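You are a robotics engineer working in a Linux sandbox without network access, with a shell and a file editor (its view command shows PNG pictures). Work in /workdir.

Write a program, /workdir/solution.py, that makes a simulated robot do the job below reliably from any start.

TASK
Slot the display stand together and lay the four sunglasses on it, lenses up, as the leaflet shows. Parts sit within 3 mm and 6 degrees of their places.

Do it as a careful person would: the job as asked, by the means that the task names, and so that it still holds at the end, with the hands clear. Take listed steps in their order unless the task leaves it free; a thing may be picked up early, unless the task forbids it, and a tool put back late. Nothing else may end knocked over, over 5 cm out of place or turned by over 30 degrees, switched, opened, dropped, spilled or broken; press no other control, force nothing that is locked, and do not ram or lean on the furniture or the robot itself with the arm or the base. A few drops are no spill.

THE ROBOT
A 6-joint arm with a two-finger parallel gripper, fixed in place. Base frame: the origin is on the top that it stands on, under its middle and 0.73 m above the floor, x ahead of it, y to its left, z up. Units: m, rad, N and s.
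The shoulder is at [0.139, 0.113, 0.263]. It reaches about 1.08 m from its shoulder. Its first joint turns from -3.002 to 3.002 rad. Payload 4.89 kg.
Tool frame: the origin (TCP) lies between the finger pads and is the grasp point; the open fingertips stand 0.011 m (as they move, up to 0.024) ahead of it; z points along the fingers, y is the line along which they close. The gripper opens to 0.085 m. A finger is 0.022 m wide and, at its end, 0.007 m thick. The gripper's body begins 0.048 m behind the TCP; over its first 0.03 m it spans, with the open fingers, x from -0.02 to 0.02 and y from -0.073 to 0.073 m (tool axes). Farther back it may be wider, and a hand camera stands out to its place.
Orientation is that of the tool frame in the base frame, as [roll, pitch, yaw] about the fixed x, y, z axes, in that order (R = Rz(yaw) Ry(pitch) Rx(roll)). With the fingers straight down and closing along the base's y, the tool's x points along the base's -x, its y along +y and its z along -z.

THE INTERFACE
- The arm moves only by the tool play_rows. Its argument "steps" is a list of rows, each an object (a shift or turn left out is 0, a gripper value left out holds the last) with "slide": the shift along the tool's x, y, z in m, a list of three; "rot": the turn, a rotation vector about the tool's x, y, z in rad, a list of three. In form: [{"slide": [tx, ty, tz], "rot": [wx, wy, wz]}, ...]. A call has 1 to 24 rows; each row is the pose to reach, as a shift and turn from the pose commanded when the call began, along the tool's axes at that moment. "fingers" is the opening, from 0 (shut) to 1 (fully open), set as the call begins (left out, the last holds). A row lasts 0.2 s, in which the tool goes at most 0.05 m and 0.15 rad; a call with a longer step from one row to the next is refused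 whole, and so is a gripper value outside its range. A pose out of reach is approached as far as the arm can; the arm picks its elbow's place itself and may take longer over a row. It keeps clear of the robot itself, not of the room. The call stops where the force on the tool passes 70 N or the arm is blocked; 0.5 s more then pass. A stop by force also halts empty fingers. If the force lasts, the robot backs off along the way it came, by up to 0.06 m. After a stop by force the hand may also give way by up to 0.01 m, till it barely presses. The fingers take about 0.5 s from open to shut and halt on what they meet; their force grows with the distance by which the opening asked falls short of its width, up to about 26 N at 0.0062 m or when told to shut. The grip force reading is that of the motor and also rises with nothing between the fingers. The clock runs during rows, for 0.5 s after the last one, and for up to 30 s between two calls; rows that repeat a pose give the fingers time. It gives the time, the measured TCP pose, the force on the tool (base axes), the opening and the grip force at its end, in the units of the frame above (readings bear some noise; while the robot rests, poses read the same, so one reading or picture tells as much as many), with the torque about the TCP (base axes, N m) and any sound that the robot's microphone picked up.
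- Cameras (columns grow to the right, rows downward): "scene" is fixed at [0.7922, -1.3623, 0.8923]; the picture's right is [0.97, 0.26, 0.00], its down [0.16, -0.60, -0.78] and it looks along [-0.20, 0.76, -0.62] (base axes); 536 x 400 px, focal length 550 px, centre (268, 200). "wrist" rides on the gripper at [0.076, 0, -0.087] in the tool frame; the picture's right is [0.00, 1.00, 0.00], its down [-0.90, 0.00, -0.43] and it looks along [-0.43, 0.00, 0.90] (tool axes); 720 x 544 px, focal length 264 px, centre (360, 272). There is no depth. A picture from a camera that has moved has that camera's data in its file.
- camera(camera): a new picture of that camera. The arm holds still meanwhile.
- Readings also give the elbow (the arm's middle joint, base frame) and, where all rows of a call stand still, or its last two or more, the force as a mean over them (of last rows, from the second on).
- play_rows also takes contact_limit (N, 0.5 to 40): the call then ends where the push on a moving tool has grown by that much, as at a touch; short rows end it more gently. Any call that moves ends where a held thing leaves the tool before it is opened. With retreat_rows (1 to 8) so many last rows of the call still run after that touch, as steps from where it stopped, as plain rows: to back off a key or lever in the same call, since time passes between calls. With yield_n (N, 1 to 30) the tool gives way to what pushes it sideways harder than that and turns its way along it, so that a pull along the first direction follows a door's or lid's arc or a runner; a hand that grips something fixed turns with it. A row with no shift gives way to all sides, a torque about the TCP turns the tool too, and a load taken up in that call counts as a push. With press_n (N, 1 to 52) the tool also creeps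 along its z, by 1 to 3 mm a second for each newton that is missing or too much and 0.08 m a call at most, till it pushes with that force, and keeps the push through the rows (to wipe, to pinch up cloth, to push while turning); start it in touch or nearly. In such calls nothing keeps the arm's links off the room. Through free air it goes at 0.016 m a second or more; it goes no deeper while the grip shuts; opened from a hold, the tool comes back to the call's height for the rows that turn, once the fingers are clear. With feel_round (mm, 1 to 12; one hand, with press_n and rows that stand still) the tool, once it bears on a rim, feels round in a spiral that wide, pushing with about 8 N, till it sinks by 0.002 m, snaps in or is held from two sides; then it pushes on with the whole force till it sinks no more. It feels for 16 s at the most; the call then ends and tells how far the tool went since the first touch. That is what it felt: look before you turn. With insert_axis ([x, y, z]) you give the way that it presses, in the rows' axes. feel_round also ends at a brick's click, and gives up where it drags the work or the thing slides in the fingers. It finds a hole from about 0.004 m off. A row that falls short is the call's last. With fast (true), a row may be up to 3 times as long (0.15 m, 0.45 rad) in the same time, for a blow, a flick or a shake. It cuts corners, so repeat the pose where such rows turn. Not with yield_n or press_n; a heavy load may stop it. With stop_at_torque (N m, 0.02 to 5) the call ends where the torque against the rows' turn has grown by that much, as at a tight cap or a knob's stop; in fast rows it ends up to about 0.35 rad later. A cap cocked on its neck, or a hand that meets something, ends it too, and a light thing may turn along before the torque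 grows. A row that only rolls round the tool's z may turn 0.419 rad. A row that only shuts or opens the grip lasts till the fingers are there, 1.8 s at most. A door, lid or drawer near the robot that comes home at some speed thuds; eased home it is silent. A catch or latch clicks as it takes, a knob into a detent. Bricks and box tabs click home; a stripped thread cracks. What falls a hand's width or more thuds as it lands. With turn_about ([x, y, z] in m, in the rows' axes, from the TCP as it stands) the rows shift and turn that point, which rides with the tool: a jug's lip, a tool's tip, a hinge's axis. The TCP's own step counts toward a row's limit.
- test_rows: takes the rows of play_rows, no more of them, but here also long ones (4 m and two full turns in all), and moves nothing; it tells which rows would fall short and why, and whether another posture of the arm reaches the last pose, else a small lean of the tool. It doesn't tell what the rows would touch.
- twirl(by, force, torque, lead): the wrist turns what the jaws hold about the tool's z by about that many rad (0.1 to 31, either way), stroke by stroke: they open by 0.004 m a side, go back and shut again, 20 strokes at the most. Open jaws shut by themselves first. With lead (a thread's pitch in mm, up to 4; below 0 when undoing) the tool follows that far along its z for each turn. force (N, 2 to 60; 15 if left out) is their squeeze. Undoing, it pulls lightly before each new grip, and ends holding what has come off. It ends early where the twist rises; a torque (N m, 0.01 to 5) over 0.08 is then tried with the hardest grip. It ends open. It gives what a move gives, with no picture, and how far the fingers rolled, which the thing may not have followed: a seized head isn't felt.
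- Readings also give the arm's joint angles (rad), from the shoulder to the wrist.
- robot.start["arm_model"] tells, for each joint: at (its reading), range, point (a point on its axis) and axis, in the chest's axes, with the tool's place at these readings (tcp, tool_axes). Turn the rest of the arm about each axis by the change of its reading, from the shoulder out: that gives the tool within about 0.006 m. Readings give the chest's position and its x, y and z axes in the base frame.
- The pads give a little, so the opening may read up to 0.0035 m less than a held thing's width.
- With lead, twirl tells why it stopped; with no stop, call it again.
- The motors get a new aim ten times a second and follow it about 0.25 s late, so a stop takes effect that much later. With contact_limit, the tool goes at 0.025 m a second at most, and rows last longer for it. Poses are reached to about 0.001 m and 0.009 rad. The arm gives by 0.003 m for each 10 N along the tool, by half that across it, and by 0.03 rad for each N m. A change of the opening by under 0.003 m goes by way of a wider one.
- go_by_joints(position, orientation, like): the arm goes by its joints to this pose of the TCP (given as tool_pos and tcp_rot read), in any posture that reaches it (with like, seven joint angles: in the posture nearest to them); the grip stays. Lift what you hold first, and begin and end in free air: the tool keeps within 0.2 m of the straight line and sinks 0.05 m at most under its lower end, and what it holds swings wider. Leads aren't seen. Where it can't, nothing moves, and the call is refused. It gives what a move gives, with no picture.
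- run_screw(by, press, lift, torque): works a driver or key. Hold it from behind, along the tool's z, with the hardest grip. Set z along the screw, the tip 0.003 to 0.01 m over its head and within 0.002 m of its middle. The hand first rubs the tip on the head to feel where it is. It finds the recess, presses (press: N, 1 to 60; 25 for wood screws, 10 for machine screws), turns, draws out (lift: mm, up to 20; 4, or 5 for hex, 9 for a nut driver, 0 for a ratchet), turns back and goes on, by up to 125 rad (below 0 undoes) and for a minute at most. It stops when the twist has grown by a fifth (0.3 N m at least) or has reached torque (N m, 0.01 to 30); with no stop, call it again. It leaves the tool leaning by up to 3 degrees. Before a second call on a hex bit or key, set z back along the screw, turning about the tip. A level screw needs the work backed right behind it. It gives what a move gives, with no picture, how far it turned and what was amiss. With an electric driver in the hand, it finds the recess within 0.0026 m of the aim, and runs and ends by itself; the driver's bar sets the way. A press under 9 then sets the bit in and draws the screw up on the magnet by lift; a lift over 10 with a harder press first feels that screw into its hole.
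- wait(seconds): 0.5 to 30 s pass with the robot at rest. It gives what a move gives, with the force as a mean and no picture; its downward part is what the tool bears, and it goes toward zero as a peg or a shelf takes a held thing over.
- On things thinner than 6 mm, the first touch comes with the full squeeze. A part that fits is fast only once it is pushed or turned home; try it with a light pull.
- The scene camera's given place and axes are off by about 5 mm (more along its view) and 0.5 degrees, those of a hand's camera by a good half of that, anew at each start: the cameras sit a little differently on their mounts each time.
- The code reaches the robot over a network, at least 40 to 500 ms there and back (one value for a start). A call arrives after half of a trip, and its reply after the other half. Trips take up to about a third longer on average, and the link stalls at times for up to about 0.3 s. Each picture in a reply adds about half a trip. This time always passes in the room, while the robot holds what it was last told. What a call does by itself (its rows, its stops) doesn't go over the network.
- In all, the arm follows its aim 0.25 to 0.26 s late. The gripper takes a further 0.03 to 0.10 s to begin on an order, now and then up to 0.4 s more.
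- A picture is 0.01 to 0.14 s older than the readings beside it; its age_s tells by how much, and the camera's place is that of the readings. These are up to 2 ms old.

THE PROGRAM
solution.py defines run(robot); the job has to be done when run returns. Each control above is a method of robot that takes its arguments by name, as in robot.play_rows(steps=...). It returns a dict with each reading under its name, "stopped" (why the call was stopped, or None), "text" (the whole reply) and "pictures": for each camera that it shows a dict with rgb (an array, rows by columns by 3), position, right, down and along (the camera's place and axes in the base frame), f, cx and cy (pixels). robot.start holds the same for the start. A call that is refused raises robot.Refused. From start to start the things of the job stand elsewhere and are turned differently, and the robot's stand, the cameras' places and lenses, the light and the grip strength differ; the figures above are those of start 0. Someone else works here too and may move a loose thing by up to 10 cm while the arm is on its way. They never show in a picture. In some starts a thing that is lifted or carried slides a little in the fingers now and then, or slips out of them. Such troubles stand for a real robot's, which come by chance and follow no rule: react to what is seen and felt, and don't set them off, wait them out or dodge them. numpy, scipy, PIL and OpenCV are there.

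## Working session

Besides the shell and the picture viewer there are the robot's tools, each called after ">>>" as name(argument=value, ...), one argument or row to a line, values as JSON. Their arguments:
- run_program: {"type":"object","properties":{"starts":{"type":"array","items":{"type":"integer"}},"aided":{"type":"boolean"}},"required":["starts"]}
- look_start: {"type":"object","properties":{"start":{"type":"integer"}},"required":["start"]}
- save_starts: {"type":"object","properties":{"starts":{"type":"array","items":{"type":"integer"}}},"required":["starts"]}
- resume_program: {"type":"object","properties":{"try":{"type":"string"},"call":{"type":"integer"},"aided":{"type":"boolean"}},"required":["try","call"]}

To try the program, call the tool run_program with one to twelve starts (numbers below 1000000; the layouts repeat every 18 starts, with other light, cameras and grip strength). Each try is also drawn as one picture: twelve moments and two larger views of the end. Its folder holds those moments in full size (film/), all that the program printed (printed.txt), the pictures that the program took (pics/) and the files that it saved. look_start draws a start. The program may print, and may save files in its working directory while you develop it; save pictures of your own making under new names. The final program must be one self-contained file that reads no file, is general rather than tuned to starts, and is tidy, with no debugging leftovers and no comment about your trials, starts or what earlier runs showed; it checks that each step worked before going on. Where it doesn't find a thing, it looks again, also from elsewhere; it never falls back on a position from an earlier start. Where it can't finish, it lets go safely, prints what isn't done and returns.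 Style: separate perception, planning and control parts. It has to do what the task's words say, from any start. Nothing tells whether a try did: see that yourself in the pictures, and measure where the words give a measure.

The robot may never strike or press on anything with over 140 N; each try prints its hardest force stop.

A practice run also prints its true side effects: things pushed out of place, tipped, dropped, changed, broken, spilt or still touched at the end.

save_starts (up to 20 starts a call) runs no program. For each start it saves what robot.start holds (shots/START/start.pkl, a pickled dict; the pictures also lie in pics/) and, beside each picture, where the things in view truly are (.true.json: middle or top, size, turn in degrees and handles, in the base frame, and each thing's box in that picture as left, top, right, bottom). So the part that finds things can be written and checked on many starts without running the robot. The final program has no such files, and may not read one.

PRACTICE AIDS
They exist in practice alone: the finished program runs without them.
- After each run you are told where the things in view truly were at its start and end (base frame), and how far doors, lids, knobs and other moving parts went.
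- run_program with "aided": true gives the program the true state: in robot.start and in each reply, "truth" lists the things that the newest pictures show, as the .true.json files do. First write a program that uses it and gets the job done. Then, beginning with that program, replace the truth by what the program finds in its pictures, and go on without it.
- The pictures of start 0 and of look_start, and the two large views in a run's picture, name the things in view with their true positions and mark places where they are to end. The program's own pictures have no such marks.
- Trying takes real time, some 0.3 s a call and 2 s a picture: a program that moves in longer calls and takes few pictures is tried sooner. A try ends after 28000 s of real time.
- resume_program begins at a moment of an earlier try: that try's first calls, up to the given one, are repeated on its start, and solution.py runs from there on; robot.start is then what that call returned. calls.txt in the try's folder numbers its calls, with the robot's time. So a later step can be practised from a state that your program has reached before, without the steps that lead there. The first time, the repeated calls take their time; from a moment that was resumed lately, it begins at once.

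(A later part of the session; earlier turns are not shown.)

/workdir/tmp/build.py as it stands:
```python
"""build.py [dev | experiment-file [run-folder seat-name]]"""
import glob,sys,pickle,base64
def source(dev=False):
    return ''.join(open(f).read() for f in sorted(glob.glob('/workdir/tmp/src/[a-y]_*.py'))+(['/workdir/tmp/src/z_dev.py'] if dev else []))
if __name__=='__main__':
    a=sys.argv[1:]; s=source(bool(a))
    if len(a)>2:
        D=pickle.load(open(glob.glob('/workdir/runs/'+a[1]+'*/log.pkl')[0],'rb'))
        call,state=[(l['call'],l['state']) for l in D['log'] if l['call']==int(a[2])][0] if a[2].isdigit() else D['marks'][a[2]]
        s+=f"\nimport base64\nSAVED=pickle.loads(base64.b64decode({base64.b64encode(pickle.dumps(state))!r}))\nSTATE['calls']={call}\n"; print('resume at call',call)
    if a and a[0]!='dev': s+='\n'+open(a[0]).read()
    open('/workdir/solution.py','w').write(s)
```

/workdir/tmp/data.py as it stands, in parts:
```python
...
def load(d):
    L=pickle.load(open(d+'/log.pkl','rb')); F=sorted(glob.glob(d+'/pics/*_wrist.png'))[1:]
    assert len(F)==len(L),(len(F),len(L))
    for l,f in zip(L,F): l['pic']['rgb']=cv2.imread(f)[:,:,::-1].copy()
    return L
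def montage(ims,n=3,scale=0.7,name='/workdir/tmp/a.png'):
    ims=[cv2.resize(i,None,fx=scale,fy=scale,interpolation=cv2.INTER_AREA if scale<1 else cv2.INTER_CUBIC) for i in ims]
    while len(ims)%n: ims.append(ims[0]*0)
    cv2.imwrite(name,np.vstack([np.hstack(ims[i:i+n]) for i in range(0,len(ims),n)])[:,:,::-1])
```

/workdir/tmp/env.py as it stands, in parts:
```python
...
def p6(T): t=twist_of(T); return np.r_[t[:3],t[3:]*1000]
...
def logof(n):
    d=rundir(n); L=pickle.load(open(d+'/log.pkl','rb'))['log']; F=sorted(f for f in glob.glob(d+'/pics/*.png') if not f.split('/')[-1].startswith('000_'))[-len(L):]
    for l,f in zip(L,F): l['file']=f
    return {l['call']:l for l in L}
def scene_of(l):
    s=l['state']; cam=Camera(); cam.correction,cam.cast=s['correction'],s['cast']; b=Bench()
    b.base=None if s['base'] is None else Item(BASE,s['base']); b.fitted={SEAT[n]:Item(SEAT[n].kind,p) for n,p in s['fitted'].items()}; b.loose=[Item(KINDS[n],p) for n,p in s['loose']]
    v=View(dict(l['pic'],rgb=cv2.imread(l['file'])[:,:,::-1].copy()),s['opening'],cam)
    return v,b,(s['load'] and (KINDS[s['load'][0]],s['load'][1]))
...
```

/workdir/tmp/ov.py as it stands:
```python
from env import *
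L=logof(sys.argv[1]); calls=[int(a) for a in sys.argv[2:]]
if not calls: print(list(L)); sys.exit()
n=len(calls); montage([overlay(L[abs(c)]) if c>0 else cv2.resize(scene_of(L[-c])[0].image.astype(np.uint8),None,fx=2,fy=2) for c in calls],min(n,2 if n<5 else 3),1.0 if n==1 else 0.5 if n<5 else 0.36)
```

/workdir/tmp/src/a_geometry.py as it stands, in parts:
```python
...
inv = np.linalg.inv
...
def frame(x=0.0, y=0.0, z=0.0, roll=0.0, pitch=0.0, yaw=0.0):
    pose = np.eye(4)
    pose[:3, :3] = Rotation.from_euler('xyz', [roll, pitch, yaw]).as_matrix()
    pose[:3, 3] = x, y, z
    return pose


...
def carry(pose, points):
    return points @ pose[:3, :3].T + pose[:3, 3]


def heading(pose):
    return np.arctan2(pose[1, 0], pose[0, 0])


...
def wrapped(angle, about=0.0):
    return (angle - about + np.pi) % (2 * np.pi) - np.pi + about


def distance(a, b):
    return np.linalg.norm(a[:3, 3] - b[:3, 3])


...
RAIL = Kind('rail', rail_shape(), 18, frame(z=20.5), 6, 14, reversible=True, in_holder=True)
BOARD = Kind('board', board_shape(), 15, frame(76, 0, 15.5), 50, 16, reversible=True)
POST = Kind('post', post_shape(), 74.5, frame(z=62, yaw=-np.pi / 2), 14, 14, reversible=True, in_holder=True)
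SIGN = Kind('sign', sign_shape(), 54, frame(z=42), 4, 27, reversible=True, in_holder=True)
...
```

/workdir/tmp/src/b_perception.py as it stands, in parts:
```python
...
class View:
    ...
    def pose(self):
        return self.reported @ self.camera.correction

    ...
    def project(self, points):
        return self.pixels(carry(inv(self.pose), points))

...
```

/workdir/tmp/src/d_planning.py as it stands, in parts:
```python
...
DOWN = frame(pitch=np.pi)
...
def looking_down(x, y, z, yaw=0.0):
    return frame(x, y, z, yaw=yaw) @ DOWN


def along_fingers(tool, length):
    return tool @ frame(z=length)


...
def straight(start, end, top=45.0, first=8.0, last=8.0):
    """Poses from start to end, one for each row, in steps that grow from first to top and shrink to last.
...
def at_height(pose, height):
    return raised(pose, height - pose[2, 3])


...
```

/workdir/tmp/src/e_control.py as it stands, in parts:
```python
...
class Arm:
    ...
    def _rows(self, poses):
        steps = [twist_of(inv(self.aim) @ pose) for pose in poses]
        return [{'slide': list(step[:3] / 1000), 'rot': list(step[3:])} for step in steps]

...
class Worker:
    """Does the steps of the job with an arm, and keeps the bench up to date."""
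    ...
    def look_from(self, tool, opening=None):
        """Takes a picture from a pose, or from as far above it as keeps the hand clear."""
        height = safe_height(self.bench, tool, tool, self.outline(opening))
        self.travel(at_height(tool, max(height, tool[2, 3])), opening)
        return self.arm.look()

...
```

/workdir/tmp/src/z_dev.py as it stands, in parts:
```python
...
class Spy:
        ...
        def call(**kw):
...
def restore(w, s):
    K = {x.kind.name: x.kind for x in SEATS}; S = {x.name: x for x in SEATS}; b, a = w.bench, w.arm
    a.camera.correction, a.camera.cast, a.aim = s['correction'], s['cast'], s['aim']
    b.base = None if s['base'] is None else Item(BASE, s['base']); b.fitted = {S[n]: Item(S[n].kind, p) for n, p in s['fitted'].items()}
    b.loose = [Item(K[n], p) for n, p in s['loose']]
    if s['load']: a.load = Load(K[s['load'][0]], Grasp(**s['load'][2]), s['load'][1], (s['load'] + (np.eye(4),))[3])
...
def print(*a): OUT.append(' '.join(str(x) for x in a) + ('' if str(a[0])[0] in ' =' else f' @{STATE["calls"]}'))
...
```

View /workdir/tmp/scenes0.png

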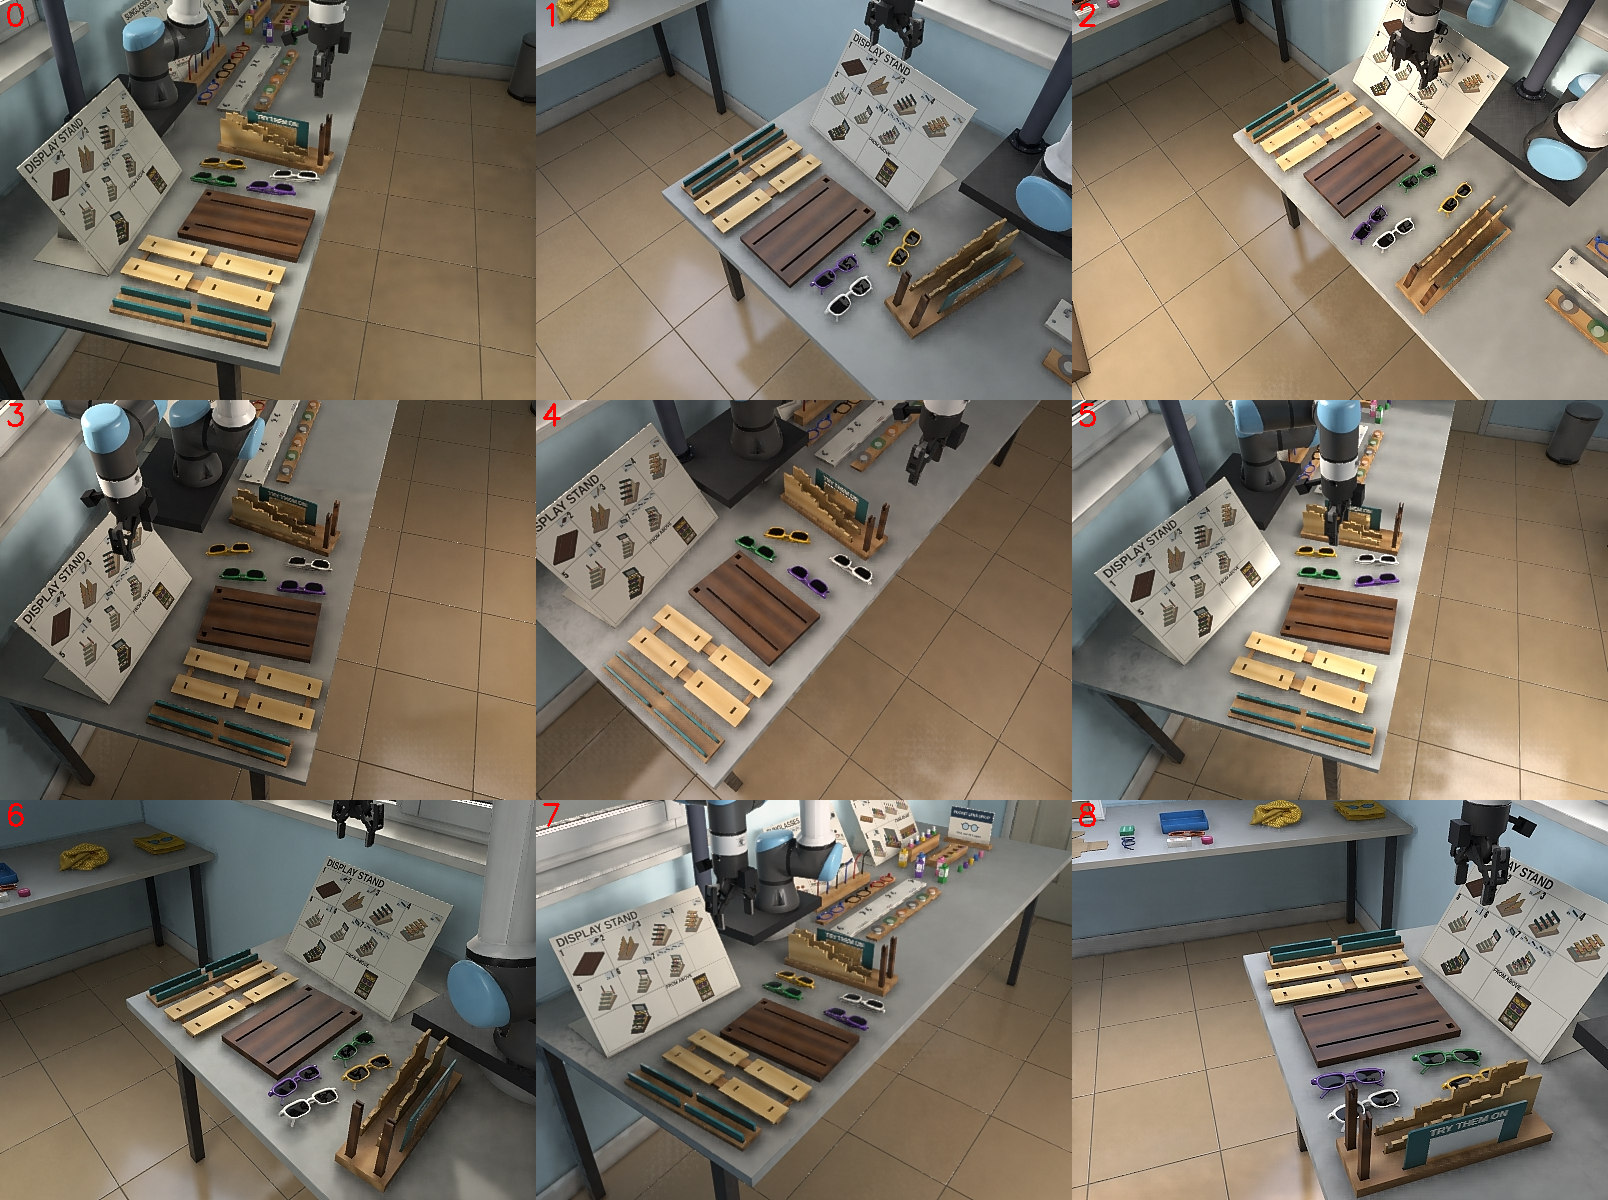

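```bash
cd /workdir/tmp; python3 ov.py 034_start56; ls ../runs/034_start56; tail -5 ../runs/034_start56/calls.txt | cut -c1-200; grep -n -B2 -A3 "slipped" ../runs/034_start5[569]/trace.txt | cut -c1-250 | head -40
```

```text
[3, 6, 8, 10, 12, 14, 16, 25, 39, 41, 50, 64, 66, 75, 100, 102, 111, 124, 127, 137, 139, 141, 144, 153, 211, 213, 215, 218, 278, 280, 282, 285, 343, 345, 347, 350, 410, 412, 414, 417]
calls.txt
film
film.png
log.pkl
pics
printed.txt
solution.py
trace.txt
475 842.9 s play_rows
476 844.1 s play_rows
477 846.0 s play_rows
478 847.3 s play_rows
479 851.1 s play_rows
../runs/034_start55/trace.txt-317-    fingers 0 34.9 [-0.4  0.4 -0.3]
../runs/034_start55/trace.txt-318-    ! 357 ['stopped in row 18: the held thing left the tool; the commanded pose is now the measured one']
../runs/034_start55/trace.txt:319:white sunglasses: the white sunglasses slipped out of the fingers @357
../runs/034_start55/trace.txt-320-    refine 0.95,0.93*0.78/6067 [ 0.2  0.6 -0.   0.   0.   1. ]
../runs/034_start55/trace.txt-321-    search 0.58,0.54*0.38/354 0.58,0.54*0.38/354 0.54,0.50*0.36/354 0.54,0.50*0.31/354 0.50,0.47*0.28/354 [177.1  77.7   0.    0.   -0.  -14.4]
../runs/034_start55/trace.txt-322-    search 0.59,0.55*0.38/354 0.58,0.54*0.38/354 0.64,0.60*0.25/354 0.62,0.58*0.25/354 0.66,0.61*0.23/354 [ 177.3   72.7    0.     0.    -0.  -110.6]
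--
../runs/034_start56/trace.txt-121-    fingers 0 5.9 [ 0.5  0.1 -0.3]
../runs/034_start56/trace.txt-122-    ! 134 ['stopped in row 18: the held thing left the tool; the commanded pose is now the measured one']
../runs/034_start56/trace.txt:123:rail of step 3: the rail slipped out of the fingers @134
../runs/034_start56/trace.txt-124-    refine 0.89,0.86*0.79/3982 [-0.2  0.1 -0.  -0.  -0.   0.8]
../runs/034_start56/trace.txt-125-    refine 0.95,0.95*0.99/288 [-0.2  0.6 -0.  -0.   0.   1. ]
../runs/034_start56/trace.txt-126-    search 0.95,0.95*0.99/288 0.95,0.95*0.99/288 0.79,0.74*0.91/278 0.74,0.72*0.89/276 0.74,0.71*0.87/297 [ 134.1 -298.5   -0.     0.     0.    -5.7]
--
../runs/034_start59/trace.txt-121-    fingers 0 6.4 [-0.5 -0.1  0.1]
../runs/034_start59/trace.txt-122-    ! 126 ['stopped in row 18: the held thing left the tool; the commanded pose is now the measured one']
../runs/034_start59/trace.txt:123:rail of step 3: the rail slipped out of the fingers @126
../runs/034_start59/trace.txt-124-    refine 0.91,0.86*0.79/3993 [-0.1 -0.4 -0.  -0.  -0.   1.7]
../runs/034_start59/trace.txt-125-    refine 1.00,1.00*0.97/232 [ 0.1 -0.1  0.   0.   0.  -0.8]
../runs/034_start59/trace.txt-126-    search 0.99,0.99*0.97/232 0.90,0.90*0.98/232 0.72,0.70*0.89/232 0.65,0.63*0.84/232 0.65,0.64*0.83/232 [ -30.3 -398.     0.     0.     0.    17.3]
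--
../runs/034_start59/trace.txt-141-    fingers 0 6.2 [-0.7  0.5  0.4]
../runs/034_start59/trace.txt-142-    ! 142 ['stopped in row 6: the held thing left the tool; the commanded pose is now the measured one']
../runs/034_start59/trace.txt:143:rail of step 3: the rail slipped out of the fingers @142
../runs/034_start59/trace.txt-144-    refine 0.90,0.86*0.79/4058 [-0.1 -0.2  0.  -0.  -0.   0.1]
../runs/034_start59/trace.txt-145-    search 0.98,0.98*0.98/232 0.79,0.78*0.96/213 0.83,0.78*0.93/197 0.80,0.76*0.96/190 0.79,0.76*0.89/232 [ -30.  -398.3    0.     0.     0.    16.6]
../runs/034_start59/trace.txt-146-    refine 0.94,0.93*0.99/335 [-0.2 -0.1  0.   0.  -0.  -0.5]
```

```bash
cd /workdir/tmp; for r in 034_start59 034_start55 032_start49 028_start44 034_start58; do python3 ov.py $r | tail -c 250; grep -n "slipped\|not sit" ../runs/$r/trace.txt | head -3; done; cat data.py | tail -12
```

```text
[3, 6, 8, 10, 12, 14, 16, 25, 39, 41, 50, 64, 66, 75, 90, 92, 101, 116, 119, 129, 131, 133, 136, 145, 147, 149, 152, 161, 189, 192, 194, 196, 199, 201, 203, 206, 208, 210, 213, 215, 217, 220, 222, 224, 226]
123:rail of step 3: the rail slipped out of the fingers @126
143:rail of step 3: the rail slipped out of the fingers @142
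 56, 71, 73, 82, 93, 95, 104, 117, 120, 129, 142, 145, 154, 167, 170, 179, 191, 195, 204, 216, 219, 228, 240, 243, 252, 264, 267, 277, 292, 294, 304, 320, 323, 333, 347, 350, 360, 362, 364, 367, 369, 371, 374, 376, 378, 381, 383, 385, 388, 390, 392]
319:white sunglasses: the white sunglasses slipped out of the fingers @357
[3, 6, 8, 10, 12, 14, 16, 26, 37, 39, 52, 64, 66, 75, 87, 89, 98, 110, 112, 122, 124, 126, 129, 138, 166, 169, 171, 173, 176, 178, 180, 183, 185, 187, 190, 192, 194, 197, 199, 201]
111:rail of step 3: the rail slipped out of the fingers
[3, 6, 8, 10, 12, 14, 16, 25, 46, 48, 57, 68, 70, 72, 75, 87, 89, 98, 106, 108, 117, 119, 121, 124, 133, 162, 164, 173, 182, 185, 187, 189, 192, 194, 196, 198, 200, 210, 212, 214, 217, 219, 221, 224, 226, 228]
119:rail of step 2: the rail slipped out of the fingers
164, 175, 178, 187, 199, 202, 212, 224, 227, 236, 248, 251, 260, 272, 275, 285, 299, 301, 311, 326, 329, 339, 354, 357, 360, 369, 377, 381, 395, 403, 406, 415, 423, 425, 428, 430, 432, 435, 437, 439, 442, 444, 446, 449, 453, 455, 457, 460, 462, 464]
378:purple sunglasses: does not sit right yet @425
import pickle,glob,json,cv2,numpy as np
RUNS=[d for d in sorted(glob.glob('/workdir/runs/01[13]_start*')) if not d.endswith('start19')]
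def load(d):
    L=pickle.load(open(d+'/log.pkl','rb')); F=sorted(glob.glob(d+'/pics/*_wrist.png'))[1:]
    assert len(F)==len(L),(len(F),len(L))
    for l,f in zip(L,F): l['pic']['rgb']=cv2.imread(f)[:,:,::-1].copy()
    return L
def montage(ims,n=3,scale=0.7,name='/workdir/tmp/a.png'):
    ims=[cv2.resize(i,None,fx=scale,fy=scale,interpolation=cv2.INTER_AREA if scale<1 else cv2.INTER_CUBIC) for i in ims]
    while len(ims)%n: ims.append(ims[0]*0)
    cv2.imwrite(name,np.vstack([np.hstack(ims[i:i+n]) for i in range(0,len(ims),n)])[:,:,::-1])
```

```bash
cd /workdir/tmp; cat > raw.py <<'E'
"""raw.py RUN call[:x0,y0,w] ... -> raw pictures (or crops) in a.png"""
from env import *
tiles=[]
for a in sys.argv[1:]:
    if '_' in a: L=logof(a); continue
    c,*k=a.split(':'); im=cv2.imread(L[int(c)]['file'])[:,:,::-1]
    if k: x,y,w=map(int,k[0].split(',')); im=im[y:y+w*3//4,x:x+w]
    tiles.append(cv2.resize(im,(560,420),interpolation=cv2.INTER_CUBIC))
montage(tiles,min(len(tiles),3 if len(tiles)>4 else 2),1.0 if len(tiles)<5 else 0.85)
E
python3 raw.py 034_start56 137:160,60,400 034_start59 129:160,60,400 034_start55 360:160,60,400 032_start49 124:160,60,400 028_start44 119:160,60,400 034_start58 423
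```

```text
(no output)
```

View /workdir/tmp/a.png

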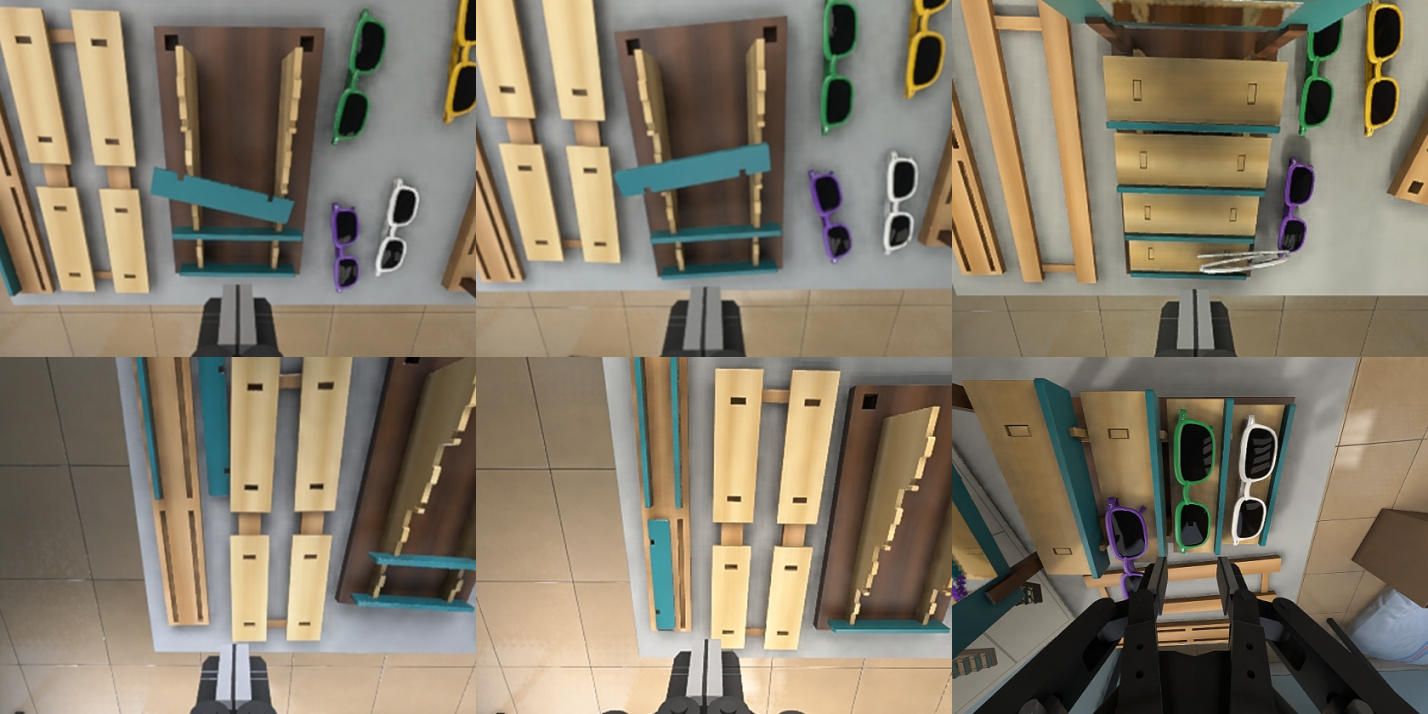

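```bash
cd /workdir/tmp; sed -n 352,380p ../runs/034_start58/trace.txt | cut -c1-170; sed -n 404,424p ../runs/034_start58/calls.txt | tr '\n' ';'; python3 - <<'E'
from env import *
L=logof('034_start58')
for c in (403,406,415,423):
    l=L[c]; print(c,[(t['name'],t['centre'],t['yaw'],t['tilt']) for t in l['truth'] if 'purple' in t['name']], p6(l['state']['pose'])[:3], l['state']['load'] and p6(l['state']['pose']@l['state']['load'][1])[:3])
E
python3 ov.py 034_start58 406 415
```

```text
    refine 0.94,0.94*0.96/118 [ -0.4  -1.    0.9 -13.6  14.3 -14.1]
    search 0.94,0.94*0.96/118 0.82,0.82*0.89/118 [ -0.7  -1.   -4.8 -18.2   9.1 -17. ]
  placed green sunglasses True [ -0.4  -1.8  -0.  -34.1  -0.3 -14.7]
== purple sunglasses call 403 clock 805.4 cpu 82
    search 0.93,0.93*0.97/118 0.65,0.61*0.95/118 0.52,0.45*0.69/118 0.54,0.49*0.60/118 0.61,0.56*0.49/118 [-0.4  0.1  0.2 -0.2 -0.2 -2.7]
    length 0.93,0.93*0.97/118 [-0.4  0.1  0.2 -0.3 -0.2 -2.7]
    lean [33.  3. 33.] [  0. -30. -96.] 25.1 1.0
    fingers 0 34.4 [ 0.2 -0.4  0.1]
    length 0.43,0.41*0.36/104 [ 5.5 -0.   0.2 -0.5  0.2  0.9]
    search 0.50,0.48*0.36/106 0.49,0.46*0.36/111 0.49,0.46*0.36/110 [  2.7   0.    1.4  -0.7 -51.3   1.5]
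    refine 0.79,0.78*0.86/1294 [-0.2 -0.2 -0.  -0.   0.   0.3]
    peck 419 0 [ 0.8 -0.6 -3.4  2.5 -0.8 -1.4] [-0.4  0.5  0.6]
    fingers 39 38.7 [-0.4  0.4  0.6]
    refine 0.90,0.89*0.67/1487 [-0.   0.2 -0.   0.  -0.  -1.7]
    refine 0.51,0.51*0.49/118 [-1.4  1.6  0.  10.1 -0.6 -8.1]
    refine 0.48,0.46*0.49/118 [-1.9  1.8 -0.   3.8 -4.7 -1.8]
    refine 0.54,0.53*0.49/118 [  0.5   0.4  -2.   12.7 -66.3  29.6]
    refine 0.52,0.51*0.49/118 [ -0.2  -0.2  -0.9  -6.2 -39.9  15. ]
    search 0.57,0.55*0.36/118 0.53,0.51*0.24/118 [ -7.2   2.7   5.2 -23.5  83.1   1.6]
    refine 0.86,0.85*0.83/2684 [-0.1  0.  -0.   0.  -0.  -0.1]
    refine 0.40,0.38*0.38/236 [  0.8   1.2  -0.   24.2  21.4 -13.2]
    refine 0.39,0.37*0.38/236 [-0.   1.7  0.  37.4 21.8 -8.6]
    refine 0.46,0.43*0.45/236 [  1.8  -0.3  -3.4  -7.2 -11.8  -3.4]
    refine 0.45,0.42*0.47/236 [  0.2   0.1  -0.7  -6.  -14.9  -1. ]
    search 0.45,0.42*0.47/236 0.41,0.39*0.29/236 [  1.   -0.4 -10.   -1.2 -14.9  -2.4]
  placed purple sunglasses False None
purple sunglasses: does not sit right yet @425
    refine 0.92,0.90*0.79/6545 [-0.2 -0.1  0.   0.  -0.   1.5]
    search 0.61,0.57*0.22/354 0.64,0.56*0.21/354 0.56,0.52*0.19/354 0.54,0.47*0.21/354 0.60,0.55*0.16/354 [  0.6 -58.    0.   -0.    0.  254.1]
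404 809.8 s play_rows;405 811.8 s play_rows;406 811.9 s camera;407 818.7 s test_rows;408 821.3 s play_rows;409 824.1 s play_rows;410 825.3 s play_rows;411 826.9 s play_rows;412 828.9 s play_rows;413 833.1 s play_rows;414 835.3 s play_rows;415 835.4 s camera;416 837.6 s play_rows;417 838.5 s play_rows;418 843.9 s play_rows;419 846.5 s play_rows;420 847.7 s play_rows;421 849.4 s play_rows;422 852.1 s play_rows;423 852.2 s camera;424 857.4 s play_rows;403 [('purple sunglasses', [0.443, -0.237, 0.013], 175.0, 5)] [ 469.6 -431.7  140.6] None
406 [('purple sunglasses', [0.443, -0.237, 0.013], 175.0, 5)] [ 476.1 -240.1   90.4] None
415 [('purple sunglasses', [0.347, -0.445, 0.126], 89.0, 4)] [ 352.8 -410.6  145.1] [ 352.19 -377.91  113.31]
423 [('purple sunglasses', [0.347, -0.447, 0.101], 89.0, 5)] [ 408.  -427.2  162.7] None
```

View /workdir/tmp/a.png

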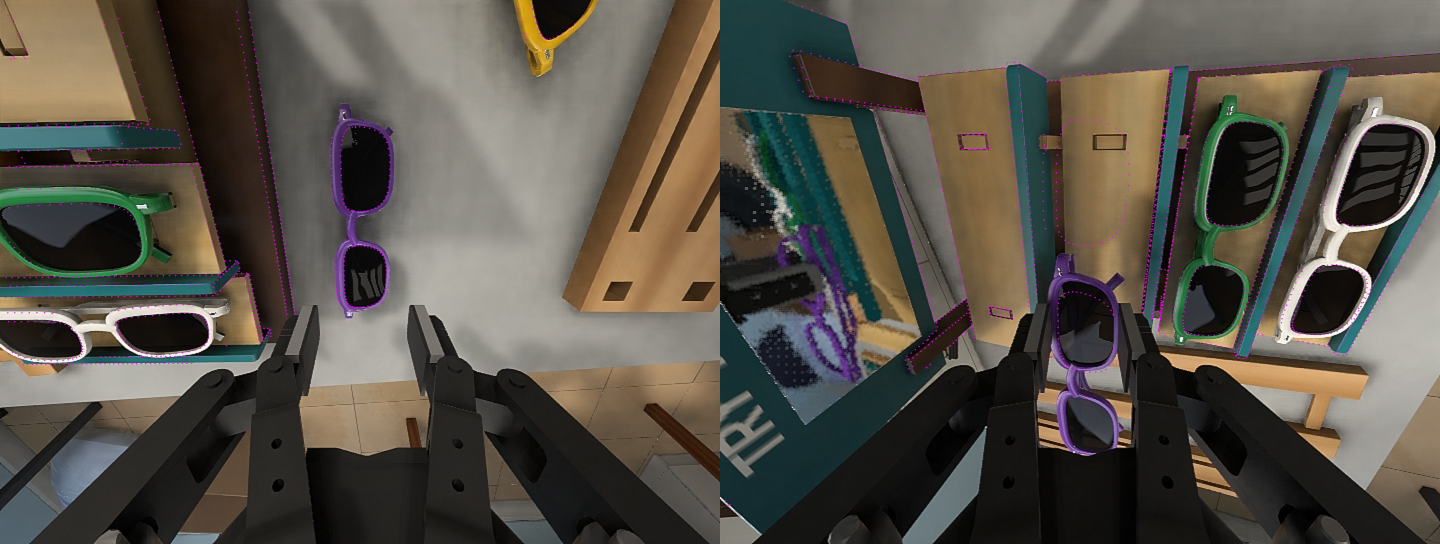

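```bash
cd /workdir/tmp
cat > g1.py <<'E'
from env import *
def rect(v,P,z,xr,yr,s=2):
    X,Y=np.meshgrid(np.arange(*xr,1/s),np.arange(*yr,1/s)); pts=carry(P,np.c_[X.ravel(),Y.ravel(),0*X.ravel()]); pts[:,2]=z
    im=cv2.remap(v.image,v.project(pts).reshape(*X.shape,2).astype(np.float32),None,cv2.INTER_CUBIC).clip(0,255).astype(np.uint8)
    for x in range(xr[0],xr[1],20):
        for y in range(yr[0],yr[1],20): cv2.circle(im,((x-xr[0])*s,(y-yr[0])*s),3 if x==0 and y==0 else 1,(255,0,0),-1)
    return im
L=logof('034_start54'); v0,b0,_=scene_of(L[25]); cam=v0.camera
def view(c): v=scene_of(L[c])[0]; v.camera=cam; return v
def grp(names,n):
    it=[i for i in b0.loose if i.kind.name in names]; y=heading(it[0].pose); y=wrapped(2*y)/2
    P=frame(*np.mean([i.pose[:2,3] for i in it[:n]],0),yaw=y)
    print([(i.kind.name,p6(inv(P)@i.pose)[:3].round(1).tolist()) for i in it]); return P
cs=list(L); print(cs)
a=rect(view(14),grp(['rail'],4),12,(-200,200),(-60,60)); 
b=rect(view([c for c in cs if c>262][0]),grp(['board'],4),12,(-200,200),(-60,60))
b=rect(view(14),grp(['board'],4),12,(-200,200),(-60,60))
c=rect(view(16),grp(['cheek','sign','post'],2),18,(-200,200),(-100,100))
cv2.imwrite('a.png',np.vstack([a,b,c])[:,:,::-1])
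for d in sorted(glob.glob('../runs/03[24]_*')):
    try: L=logof(d.split('/')[-1])
    except Exception: continue
    _,b,_=scene_of(L[[c for c in L if c>20][0]])
    R=[i for i in b.loose if i.kind is RAIL]; B=[i for i in b.loose if i.kind is BOARD]
    out=[]
    for r in sorted(R,key=lambda i:-i.pose[1,3]+np.tan(wrapped(2*heading(i.pose))/2)*i.pose[0,3])[:2]:
        out.append(round(min(abs((inv(r.pose)@q.pose)[1,3]) for q in sorted(B,key=lambda q:distance(q.pose,r.pose))[:1])-25))
    print(d[-2:],out,end='; ')
E
python3 g1.py
```

```text
[3, 6, 8, 10, 12, 14, 16, 25, 39, 41, 51, 67, 69, 78, 96, 98, 107, 120, 123, 132, 143, 146, 155, 166, 169, 178, 190, 194, 203, 215, 218, 227, 239, 242, 251, 263, 266, 276, 291, 293, 303, 318, 321, 331, 346, 349, 358, 366, 370, 380, 388, 391, 400, 408, 412, 421, 429, 432, 435, 438, 441, 444]
[('rail', [-85.9, -17.9, 18.0]), ('rail', [-85.7, 18.0, 18.0]), ('rail', [85.9, 17.9, 18.0]), ('rail', [85.8, -18.0, 18.0])]
[('board', [-93.0, 40.0, 15.0]), ('board', [-93.1, -40.0, 15.0]), ('board', [93.1, -40.0, 15.0]), ('board', [93.0, 40.0, 15.0])]
[('board', [-93.0, 40.0, 15.0]), ('board', [-93.1, -40.0, 15.0]), ('board', [93.1, -40.0, 15.0]), ('board', [93.0, 40.0, 15.0])]
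[('cheek', [-86.0, -13.7, 57.0]), ('post', [86.0, 13.7, 74.5]), ('post', [86.2, -42.1, 74.5]), ('sign', [-68.6, 24.9, 54.0])]
46 [35, 33]; 47 [43, 46]; 48 [42, 41]; 49 [46, 49]; 50 [56, 40]; 51 [40, 32]; 52 [46, 39]; 53 [32, 30]; 47 [43, 46]; 50 [56, 40]; 54 [35, 44]; 55 [31, 37]; 56 [33, 38]; 57 [45, 40]; 58 [42, 38]; 59 [38, 49]; 60 [44, 35]; 61 [39, 51]; 
```

View /workdir/tmp/a.png

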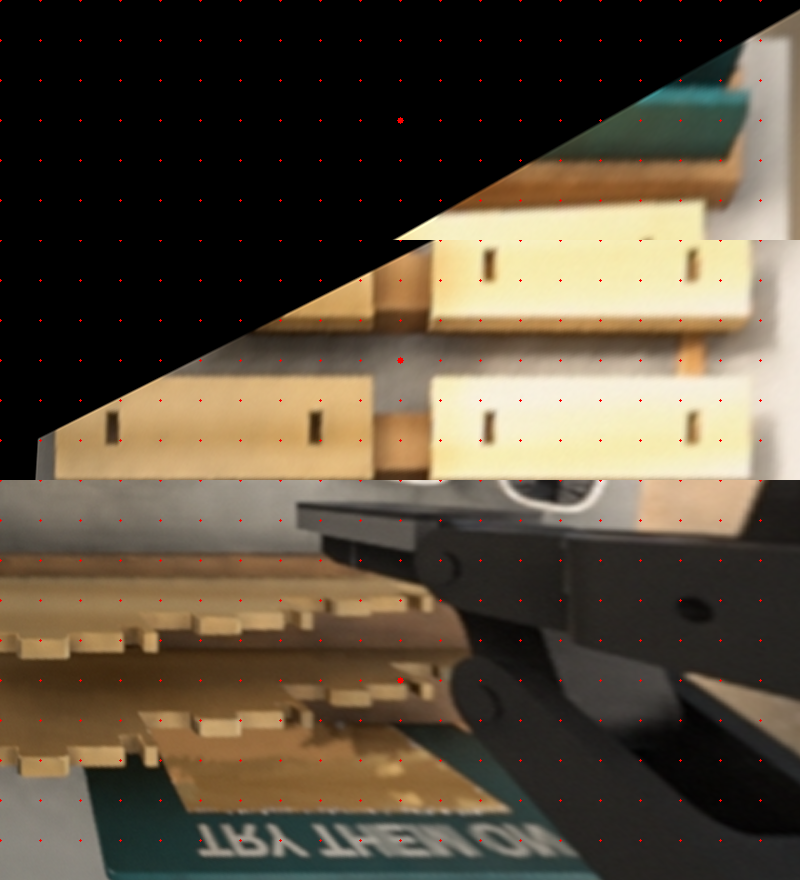

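```bash
cd /workdir/tmp; cat > g1.py <<'E'
from env import *
def rect(v,P,z,xr,yr,s=2):
    X,Y=np.meshgrid(np.arange(*xr,1/s),np.arange(*yr,1/s)); pts=carry(P,np.c_[X.ravel(),Y.ravel(),0*X.ravel()]); pts[:,2]=z
    im=cv2.remap(v.image,v.project(pts).reshape(*X.shape,2).astype(np.float32),None,cv2.INTER_CUBIC).clip(0,255).astype(np.uint8)
    for x in range(xr[0],xr[1],20):
        for y in range(yr[0],yr[1],20): cv2.circle(im,((x-xr[0])*s,(y-yr[0])*s),3 if x==0 and y==0 else 1,(255,0,0),-1)
    return im
L=logof('034_start55'); v0,b0,_=scene_of(L[25]); cam=v0.camera
def view(c): v=scene_of(L[c])[0]; v.camera=cam; return v
def grp(names,n):
    it=[i for i in b0.loose if i.kind.name in names]; y=heading(it[0].pose); y=wrapped(2*y)/2
    P=frame(*np.mean([i.pose[:2,3] for i in it[:n]],0),yaw=y)
    print([(i.kind.name,p6(inv(P)@i.pose)[:3].round(1).tolist()) for i in it]); return P
a=rect(view(362),grp(['rail'],4),12,(-200,200),(-60,60)); 
b=rect(view(362),grp(['board'],4),12,(-200,200),(-80,80))
P=grp(['cheek'],2); print([(i.kind.name,p6(inv(P)@i.pose)[:3].round(1).tolist()) for i in b0.loose if i.kind in (SIGN,POST)])
c=rect(view(364),P,18,(-180,220),(-100,100))
cv2.imwrite('a.png',np.vstack([a,b,c])[:,:,::-1])
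E
python3 g1.py
```

```text
Traceback (most recent call last):
  File "/workdir/tmp/g1.py", line 8, in <module>
    L=logof('034_start55'); v0,b0,_=scene_of(L[25]); cam=v0.camera
                                             ~^^^^
KeyError: 25
```

View /workdir/tmp/a.png

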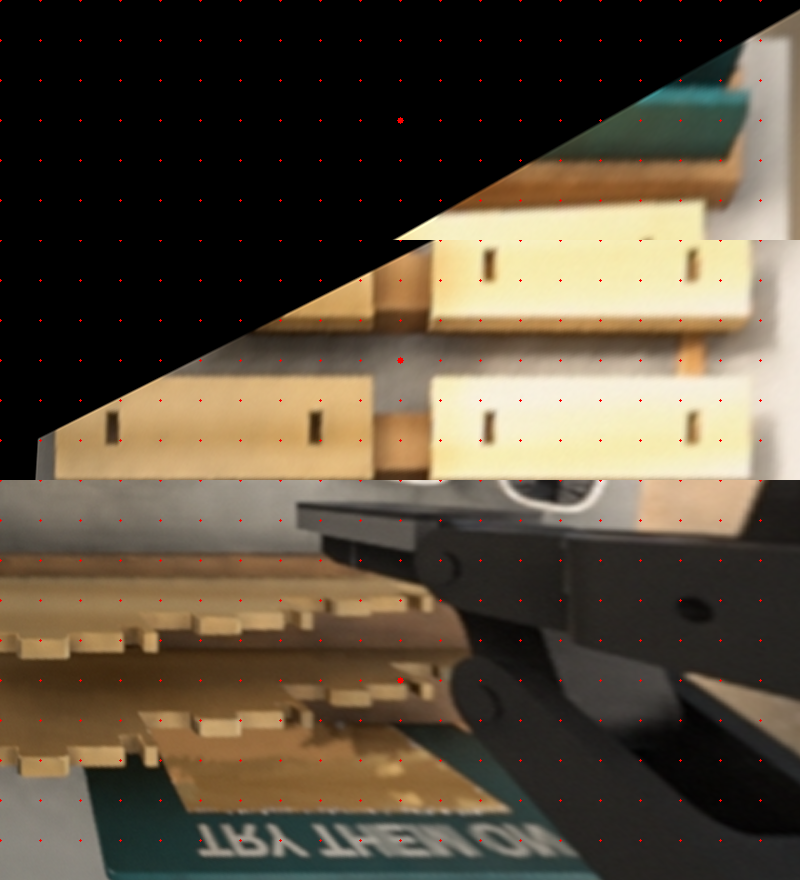

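```bash
cd /workdir/tmp; sed -i 's/scene_of(L\[25\])/scene_of(L[[c for c in L if c>20][0]])/' g1.py; python3 g1.py
```

```text
[('rail', [-85.7, -18.0, 18.0]), ('rail', [85.9, -18.0, 18.0]), ('rail', [-86.0, 17.9, 18.0]), ('rail', [85.7, 18.1, 18.0])]
[('board', [-93.1, -40.1, 15.0]), ('board', [-93.1, 39.9, 15.0]), ('board', [93.1, 40.1, 15.0]), ('board', [93.0, -39.9, 15.0])]
[('cheek', [0.0, -0.0, 57.0])]
[('post', [172.7, -28.0, 74.5]), ('post', [172.7, 28.0, 74.5]), ('sign', [18.0, 38.7, 54.0])]
```

View /workdir/tmp/a.png

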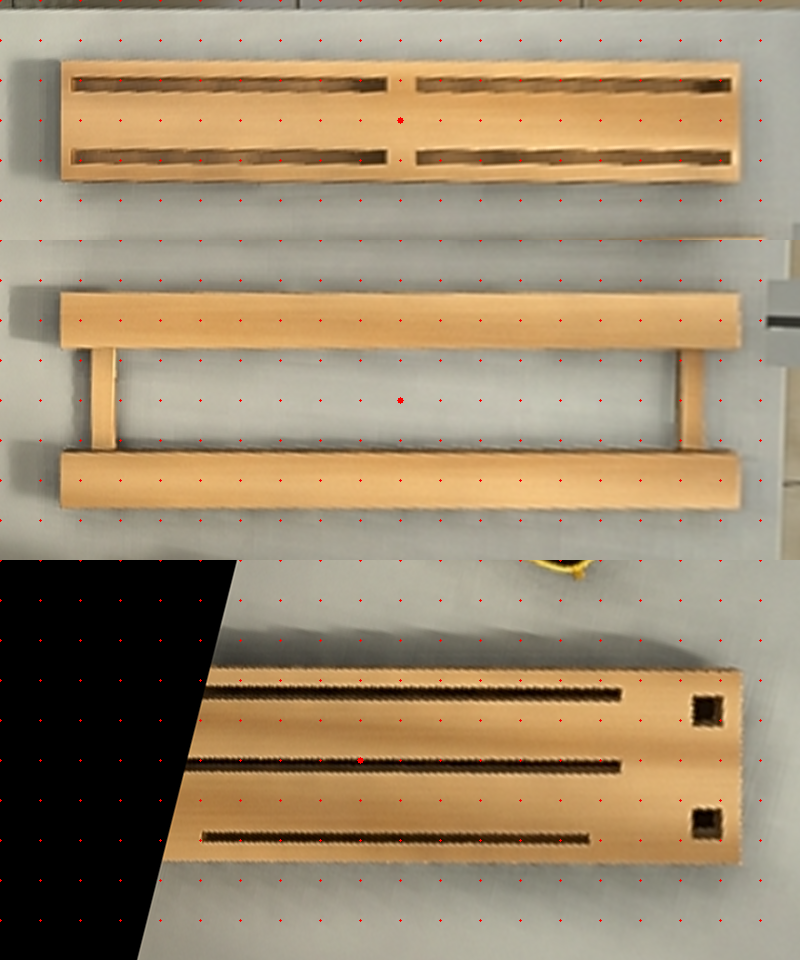

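```bash
cd /workdir/tmp
cat > e11.py <<'E'
def experiment(robot):
    w = Worker(robot); restore(w, SAVED); arm = w.arm
    w.look_from(looking_down(560, 200, 260))
    for y in (150, 300):
        for a in (-1.05, -0.8, -0.5, 0, 0.5, 0.8, 1.05):
            row = []
            for roll in (np.pi / 2, -np.pi / 2):
                goal = frame(660, y, 3, yaw=a) @ frame(pitch=-np.pi / 2) @ frame(yaw=roll)
                back = along_fingers(goal, -45)
                R = (back @ DOWN)[:3, :3]
                up = looking_down(*back[:2, 3], 150, np.arctan2(R[1, 0] - R[0, 1], R[0, 0] + R[1, 1]))
                poses = straight(arm.aim, up, 300, 300, 300) + [at_height(back, 150), back, goal]
                t = robot.test_rows(steps=arm._rows(poses))['text']
                row.append('ok' if 'fall short' not in t else t[:150])
            builtins.print(y, a, row)
E
python3 build.py e11.py 034_start56 137; sed -n 133,138p ../runs/034_start56/calls.txt
```

```text
resume at call 137
133 288.6 s play_rows
134 293.4 s play_rows
135 295.2 s play_rows
136 299.9 s play_rows
137 300.1 s camera
138 303.6 s play_rows
```

>>> resume_program(
  try="034_start56",
  call=137,
  aided=true,
)

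```text
start 56: the program ran to its end; ended at 310 s after 30 calls; force stops 0; side effects: none; picture: runs/035_start56/film.png
truly, at the start (base frame, m): stand base middle [0.435, -0.34, 0.009], turned 89.0 degrees; stepped cheek middle [0.422, -0.014, 0.057], turned 89.0 degrees; forked post middle [0.595, -0.01, 0.075], turned 89.0 degrees; stepped cheek middle [0.423, 0.022, 0.057], turned 89.0 degrees; forked post middle [0.596, 0.046, 0.075], turned 89.0 degrees; mirror sign middle [0.441, 0.059, 0.054], turned 179.0 degrees; front rail middle [0.535, -0.669, 0.018], turned 180.0 degrees; shelf board middle [0.534, -0.576, 0.015], turned 178.0 degrees; white sunglasses middle [0.518, -0.125, 0.013], turned 177.0 degrees; front rail middle [0.363, -0.668, 0.018], turned 180.0 degrees; shelf board middle [0.348, -0.569, 0.015], turned 178.0 degrees; green sunglasses middle [0.34, -0.204, 0.013], turned 172.0 degrees; front rail middle [0.536, -0.633, 0.018], turned 180.0 degrees; shelf board middle [0.537, -0.496, 0.015], turned 178.0 degrees; purple sunglasses middle [0.546, -0.189, 0.013], turned -171.0 degrees; front rail middle [0.364, -0.632, 0.018], turned 180.0 degrees
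truly, at the end (base frame, m): stand base middle [0.435, -0.34, 0.009], turned 89.0 degrees; stepped cheek middle [0.446, -0.29, 0.057], turned 89.0 degrees; forked post middle [0.595, -0.01, 0.075], turned 89.0 degrees; stepped cheek middle [0.444, -0.39, 0.057], turned 89.0 degrees; forked post middle [0.596, 0.046, 0.075], turned 89.0 degrees; mirror sign middle [0.441, 0.059, 0.054], turned 179.0 degrees; front rail middle [0.535, -0.669, 0.018], turned 180.0 degrees; shelf board middle [0.534, -0.576, 0.015], turned 178.0 degrees; white sunglasses middle [0.518, -0.125, 0.013], turned 177.0 degrees; front rail middle [0.452, -0.354, 0.08], turned 74.0 degrees; shelf board middle [0.348, -0.569, 0.015], turned 178.0 degrees; green sunglasses middle [0.34, -0.204, 0.013], turned 172.0 degrees; front rail middle [0.565, -0.341, 0.038], turned 89.0 degrees; shelf board middle [0.537, -0.496, 0.015], turned 178.0 degrees; purple sunglasses middle [0.546, -0.189, 0.013], turned -171.0 degrees; front rail middle [0.502, -0.34, 0.06], turned 89.0 degrees
rad; no clear posture reaches the last pos', 'would fall short: row 4, 5, 6 (row 4: joint 3 at its end (1 is at the shoulder); short by 0.002 m and 0.576 rad; no clear posture reaches the last pos']
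150 0.8 ['would fall short: row 2, 3, 4 (row 2: joint 3 at its end (1 is at the shoulder); short by 0.002 m and 0.314 rad; no clear posture reaches the last pos', 'would fall short: row 4, 5, 6 (row 4: joint 3 at its end (1 is at the shoulder); short by 0.003 m and 0.419 rad; no clear posture reaches the last pos']
150 1.05 ['would fall short: row 2, 3 (row 2: joint 3 at its end (1 is at the shoulder); short by 0.002 m and 0.105 rad; another posture of the arm reaches the l', 'would fall short: row 4, 5 (row 4: joint 3 at its end (1 is at the shoulder); short by 0.002 m and 0.14 rad; another posture of the arm reaches the la']
300 -1.05 ['ok', 'ok']
300 -0.8 ['ok', 'ok']
300 -0.5 ['would fall short: row 4, 5, 6 (row 4: joint 3 at its end (1 is at the shoulder); short by 0.001 m and 0.401 rad; no clear posture reaches the last pos', 'would fall short: row 3, 4, 5 (row 3: joint 3 at its end (1 is at the shoulder); short by 0.001 m and 0.279 rad; no clear posture reaches the last pos']
300 0 ['would fall short: row 3, 4, 5 (row 3: joint 3 at its end (1 is at the shoulder); short by 0.002 m and 0.785 rad; no clear posture reaches the last pos', 'would fall short: row 3, 4, 5 (row 3: joint 3 at its end (1 is at the shoulder); short by 0.002 m and 0.716 rad; no clear posture reaches the last pos']
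300 0.5 ['would fall short: row 3, 4, 5 (row 3: joint 3 at its end (1 is at the shoulder); short by 0.001 m and 0.82 rad; no clear posture reaches the last pose', 'would fall short: row 4, 5, 6 (row 4: joint 3 at its end (1 is at the shoulder); short by 0.001 m and 0.925 rad; no clear posture reaches the last pos']
300 0.8 ['would fall short: row 2, 3, 4 (row 2: joint 3 at its end (1 is at the shoulder); short by 0.001 m and 0.733 rad; no clear posture reaches the last pos', 'would fall short: row 4, 5, 6 (row 4: joint 3 at its end (1 is at the shoulder); short by 0.002 m and 0.925 rad; no clear posture reaches the last pos']
300 1.05 ['would fall short: row 2, 3, 4 (row 2: joint 3 at its end (1 is at the shoulder); short by 0.002 m and 0.593 rad; no clear posture reaches the last pos', 'would fall short: row 4, 5, 6 (row 4: joint 3 at its end (1 is at the shoulder); short by 0.002 m and 0.82 rad; no clear posture reaches the last pose']
end calls 167 clock None cpu 1 @167
```

```bash
cd /workdir/tmp; cat ../runs/035_start56/printed.txt | cut -c1-30 | tr '\n' '|'; python3 - <<'E'
import pickle,glob,numpy as np
s=pickle.load(open(sorted(glob.glob('../shots/*/start.pkl'))[0],'rb')); print(s['arm_model'])
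E
python3 raw.py 035_start56 $(python3 ov.py 035_start56 | tr -d '[]')
```

```text
150 -1.05 ['ok', 'ok']|150 -0.8 ['ok', 'ok']|150 -0.5 ['would fall short: r|150 0 ['would fall short: row |150 0.5 ['would fall short: ro|150 0.8 ['would fall short: ro|150 1.05 ['would fall short: r|300 -1.05 ['ok', 'ok']|300 -0.8 ['ok', 'ok']|300 -0.5 ['would fall short: r|300 0 ['would fall short: row |300 0.5 ['would fall short: ro|300 0.8 ['would fall short: ro|300 1.05 ['would fall short: r|end calls 167 clock None cpu 1|{'at': [-0.60877, 0.23597, 0.0, 1.61722, 1.85319, 1.5708, -0.60825], 'range': [[-2.96706, 2.96706], [-1.65806, 1.95477], [0.0, 0.0], [0.03491, 2.86234], [-1.15192, 4.76475], [-2.96706, 2.96706], [-3.05433, 3.05433]], 'point': [[0.06, 0.0, 0.0], [0.1389, 0.1132, 0.0], [0.1389, 0.1132, 0.0], [0.1455, -0.0511, 0.4133], [0.4544, -0.2663, 0.304], [0.527, -0.1622, 0.304], [0.609, -0.2193, 0.204]], 'axis': [[0.0, 0.0, 1.0], [0.5718, 0.8204, 0.0], [0.0, 0.0, 0.0], [0.5718, 0.8204, 0.0], [-0.5718, -0.8204, 0.0], [-0.8204, 0.5718, 0.0], [0.0, 0.0, -1.0]], 'slides': [False, False, False, False, False, False, False], 'tcp': [0.609, -0.2193, 0.062], 'tool_axes': [[-1.0, 0.0005, 0.0], [0.0005, 1.0, 0.0], [0.0, 0.0, -1.0]]}
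```

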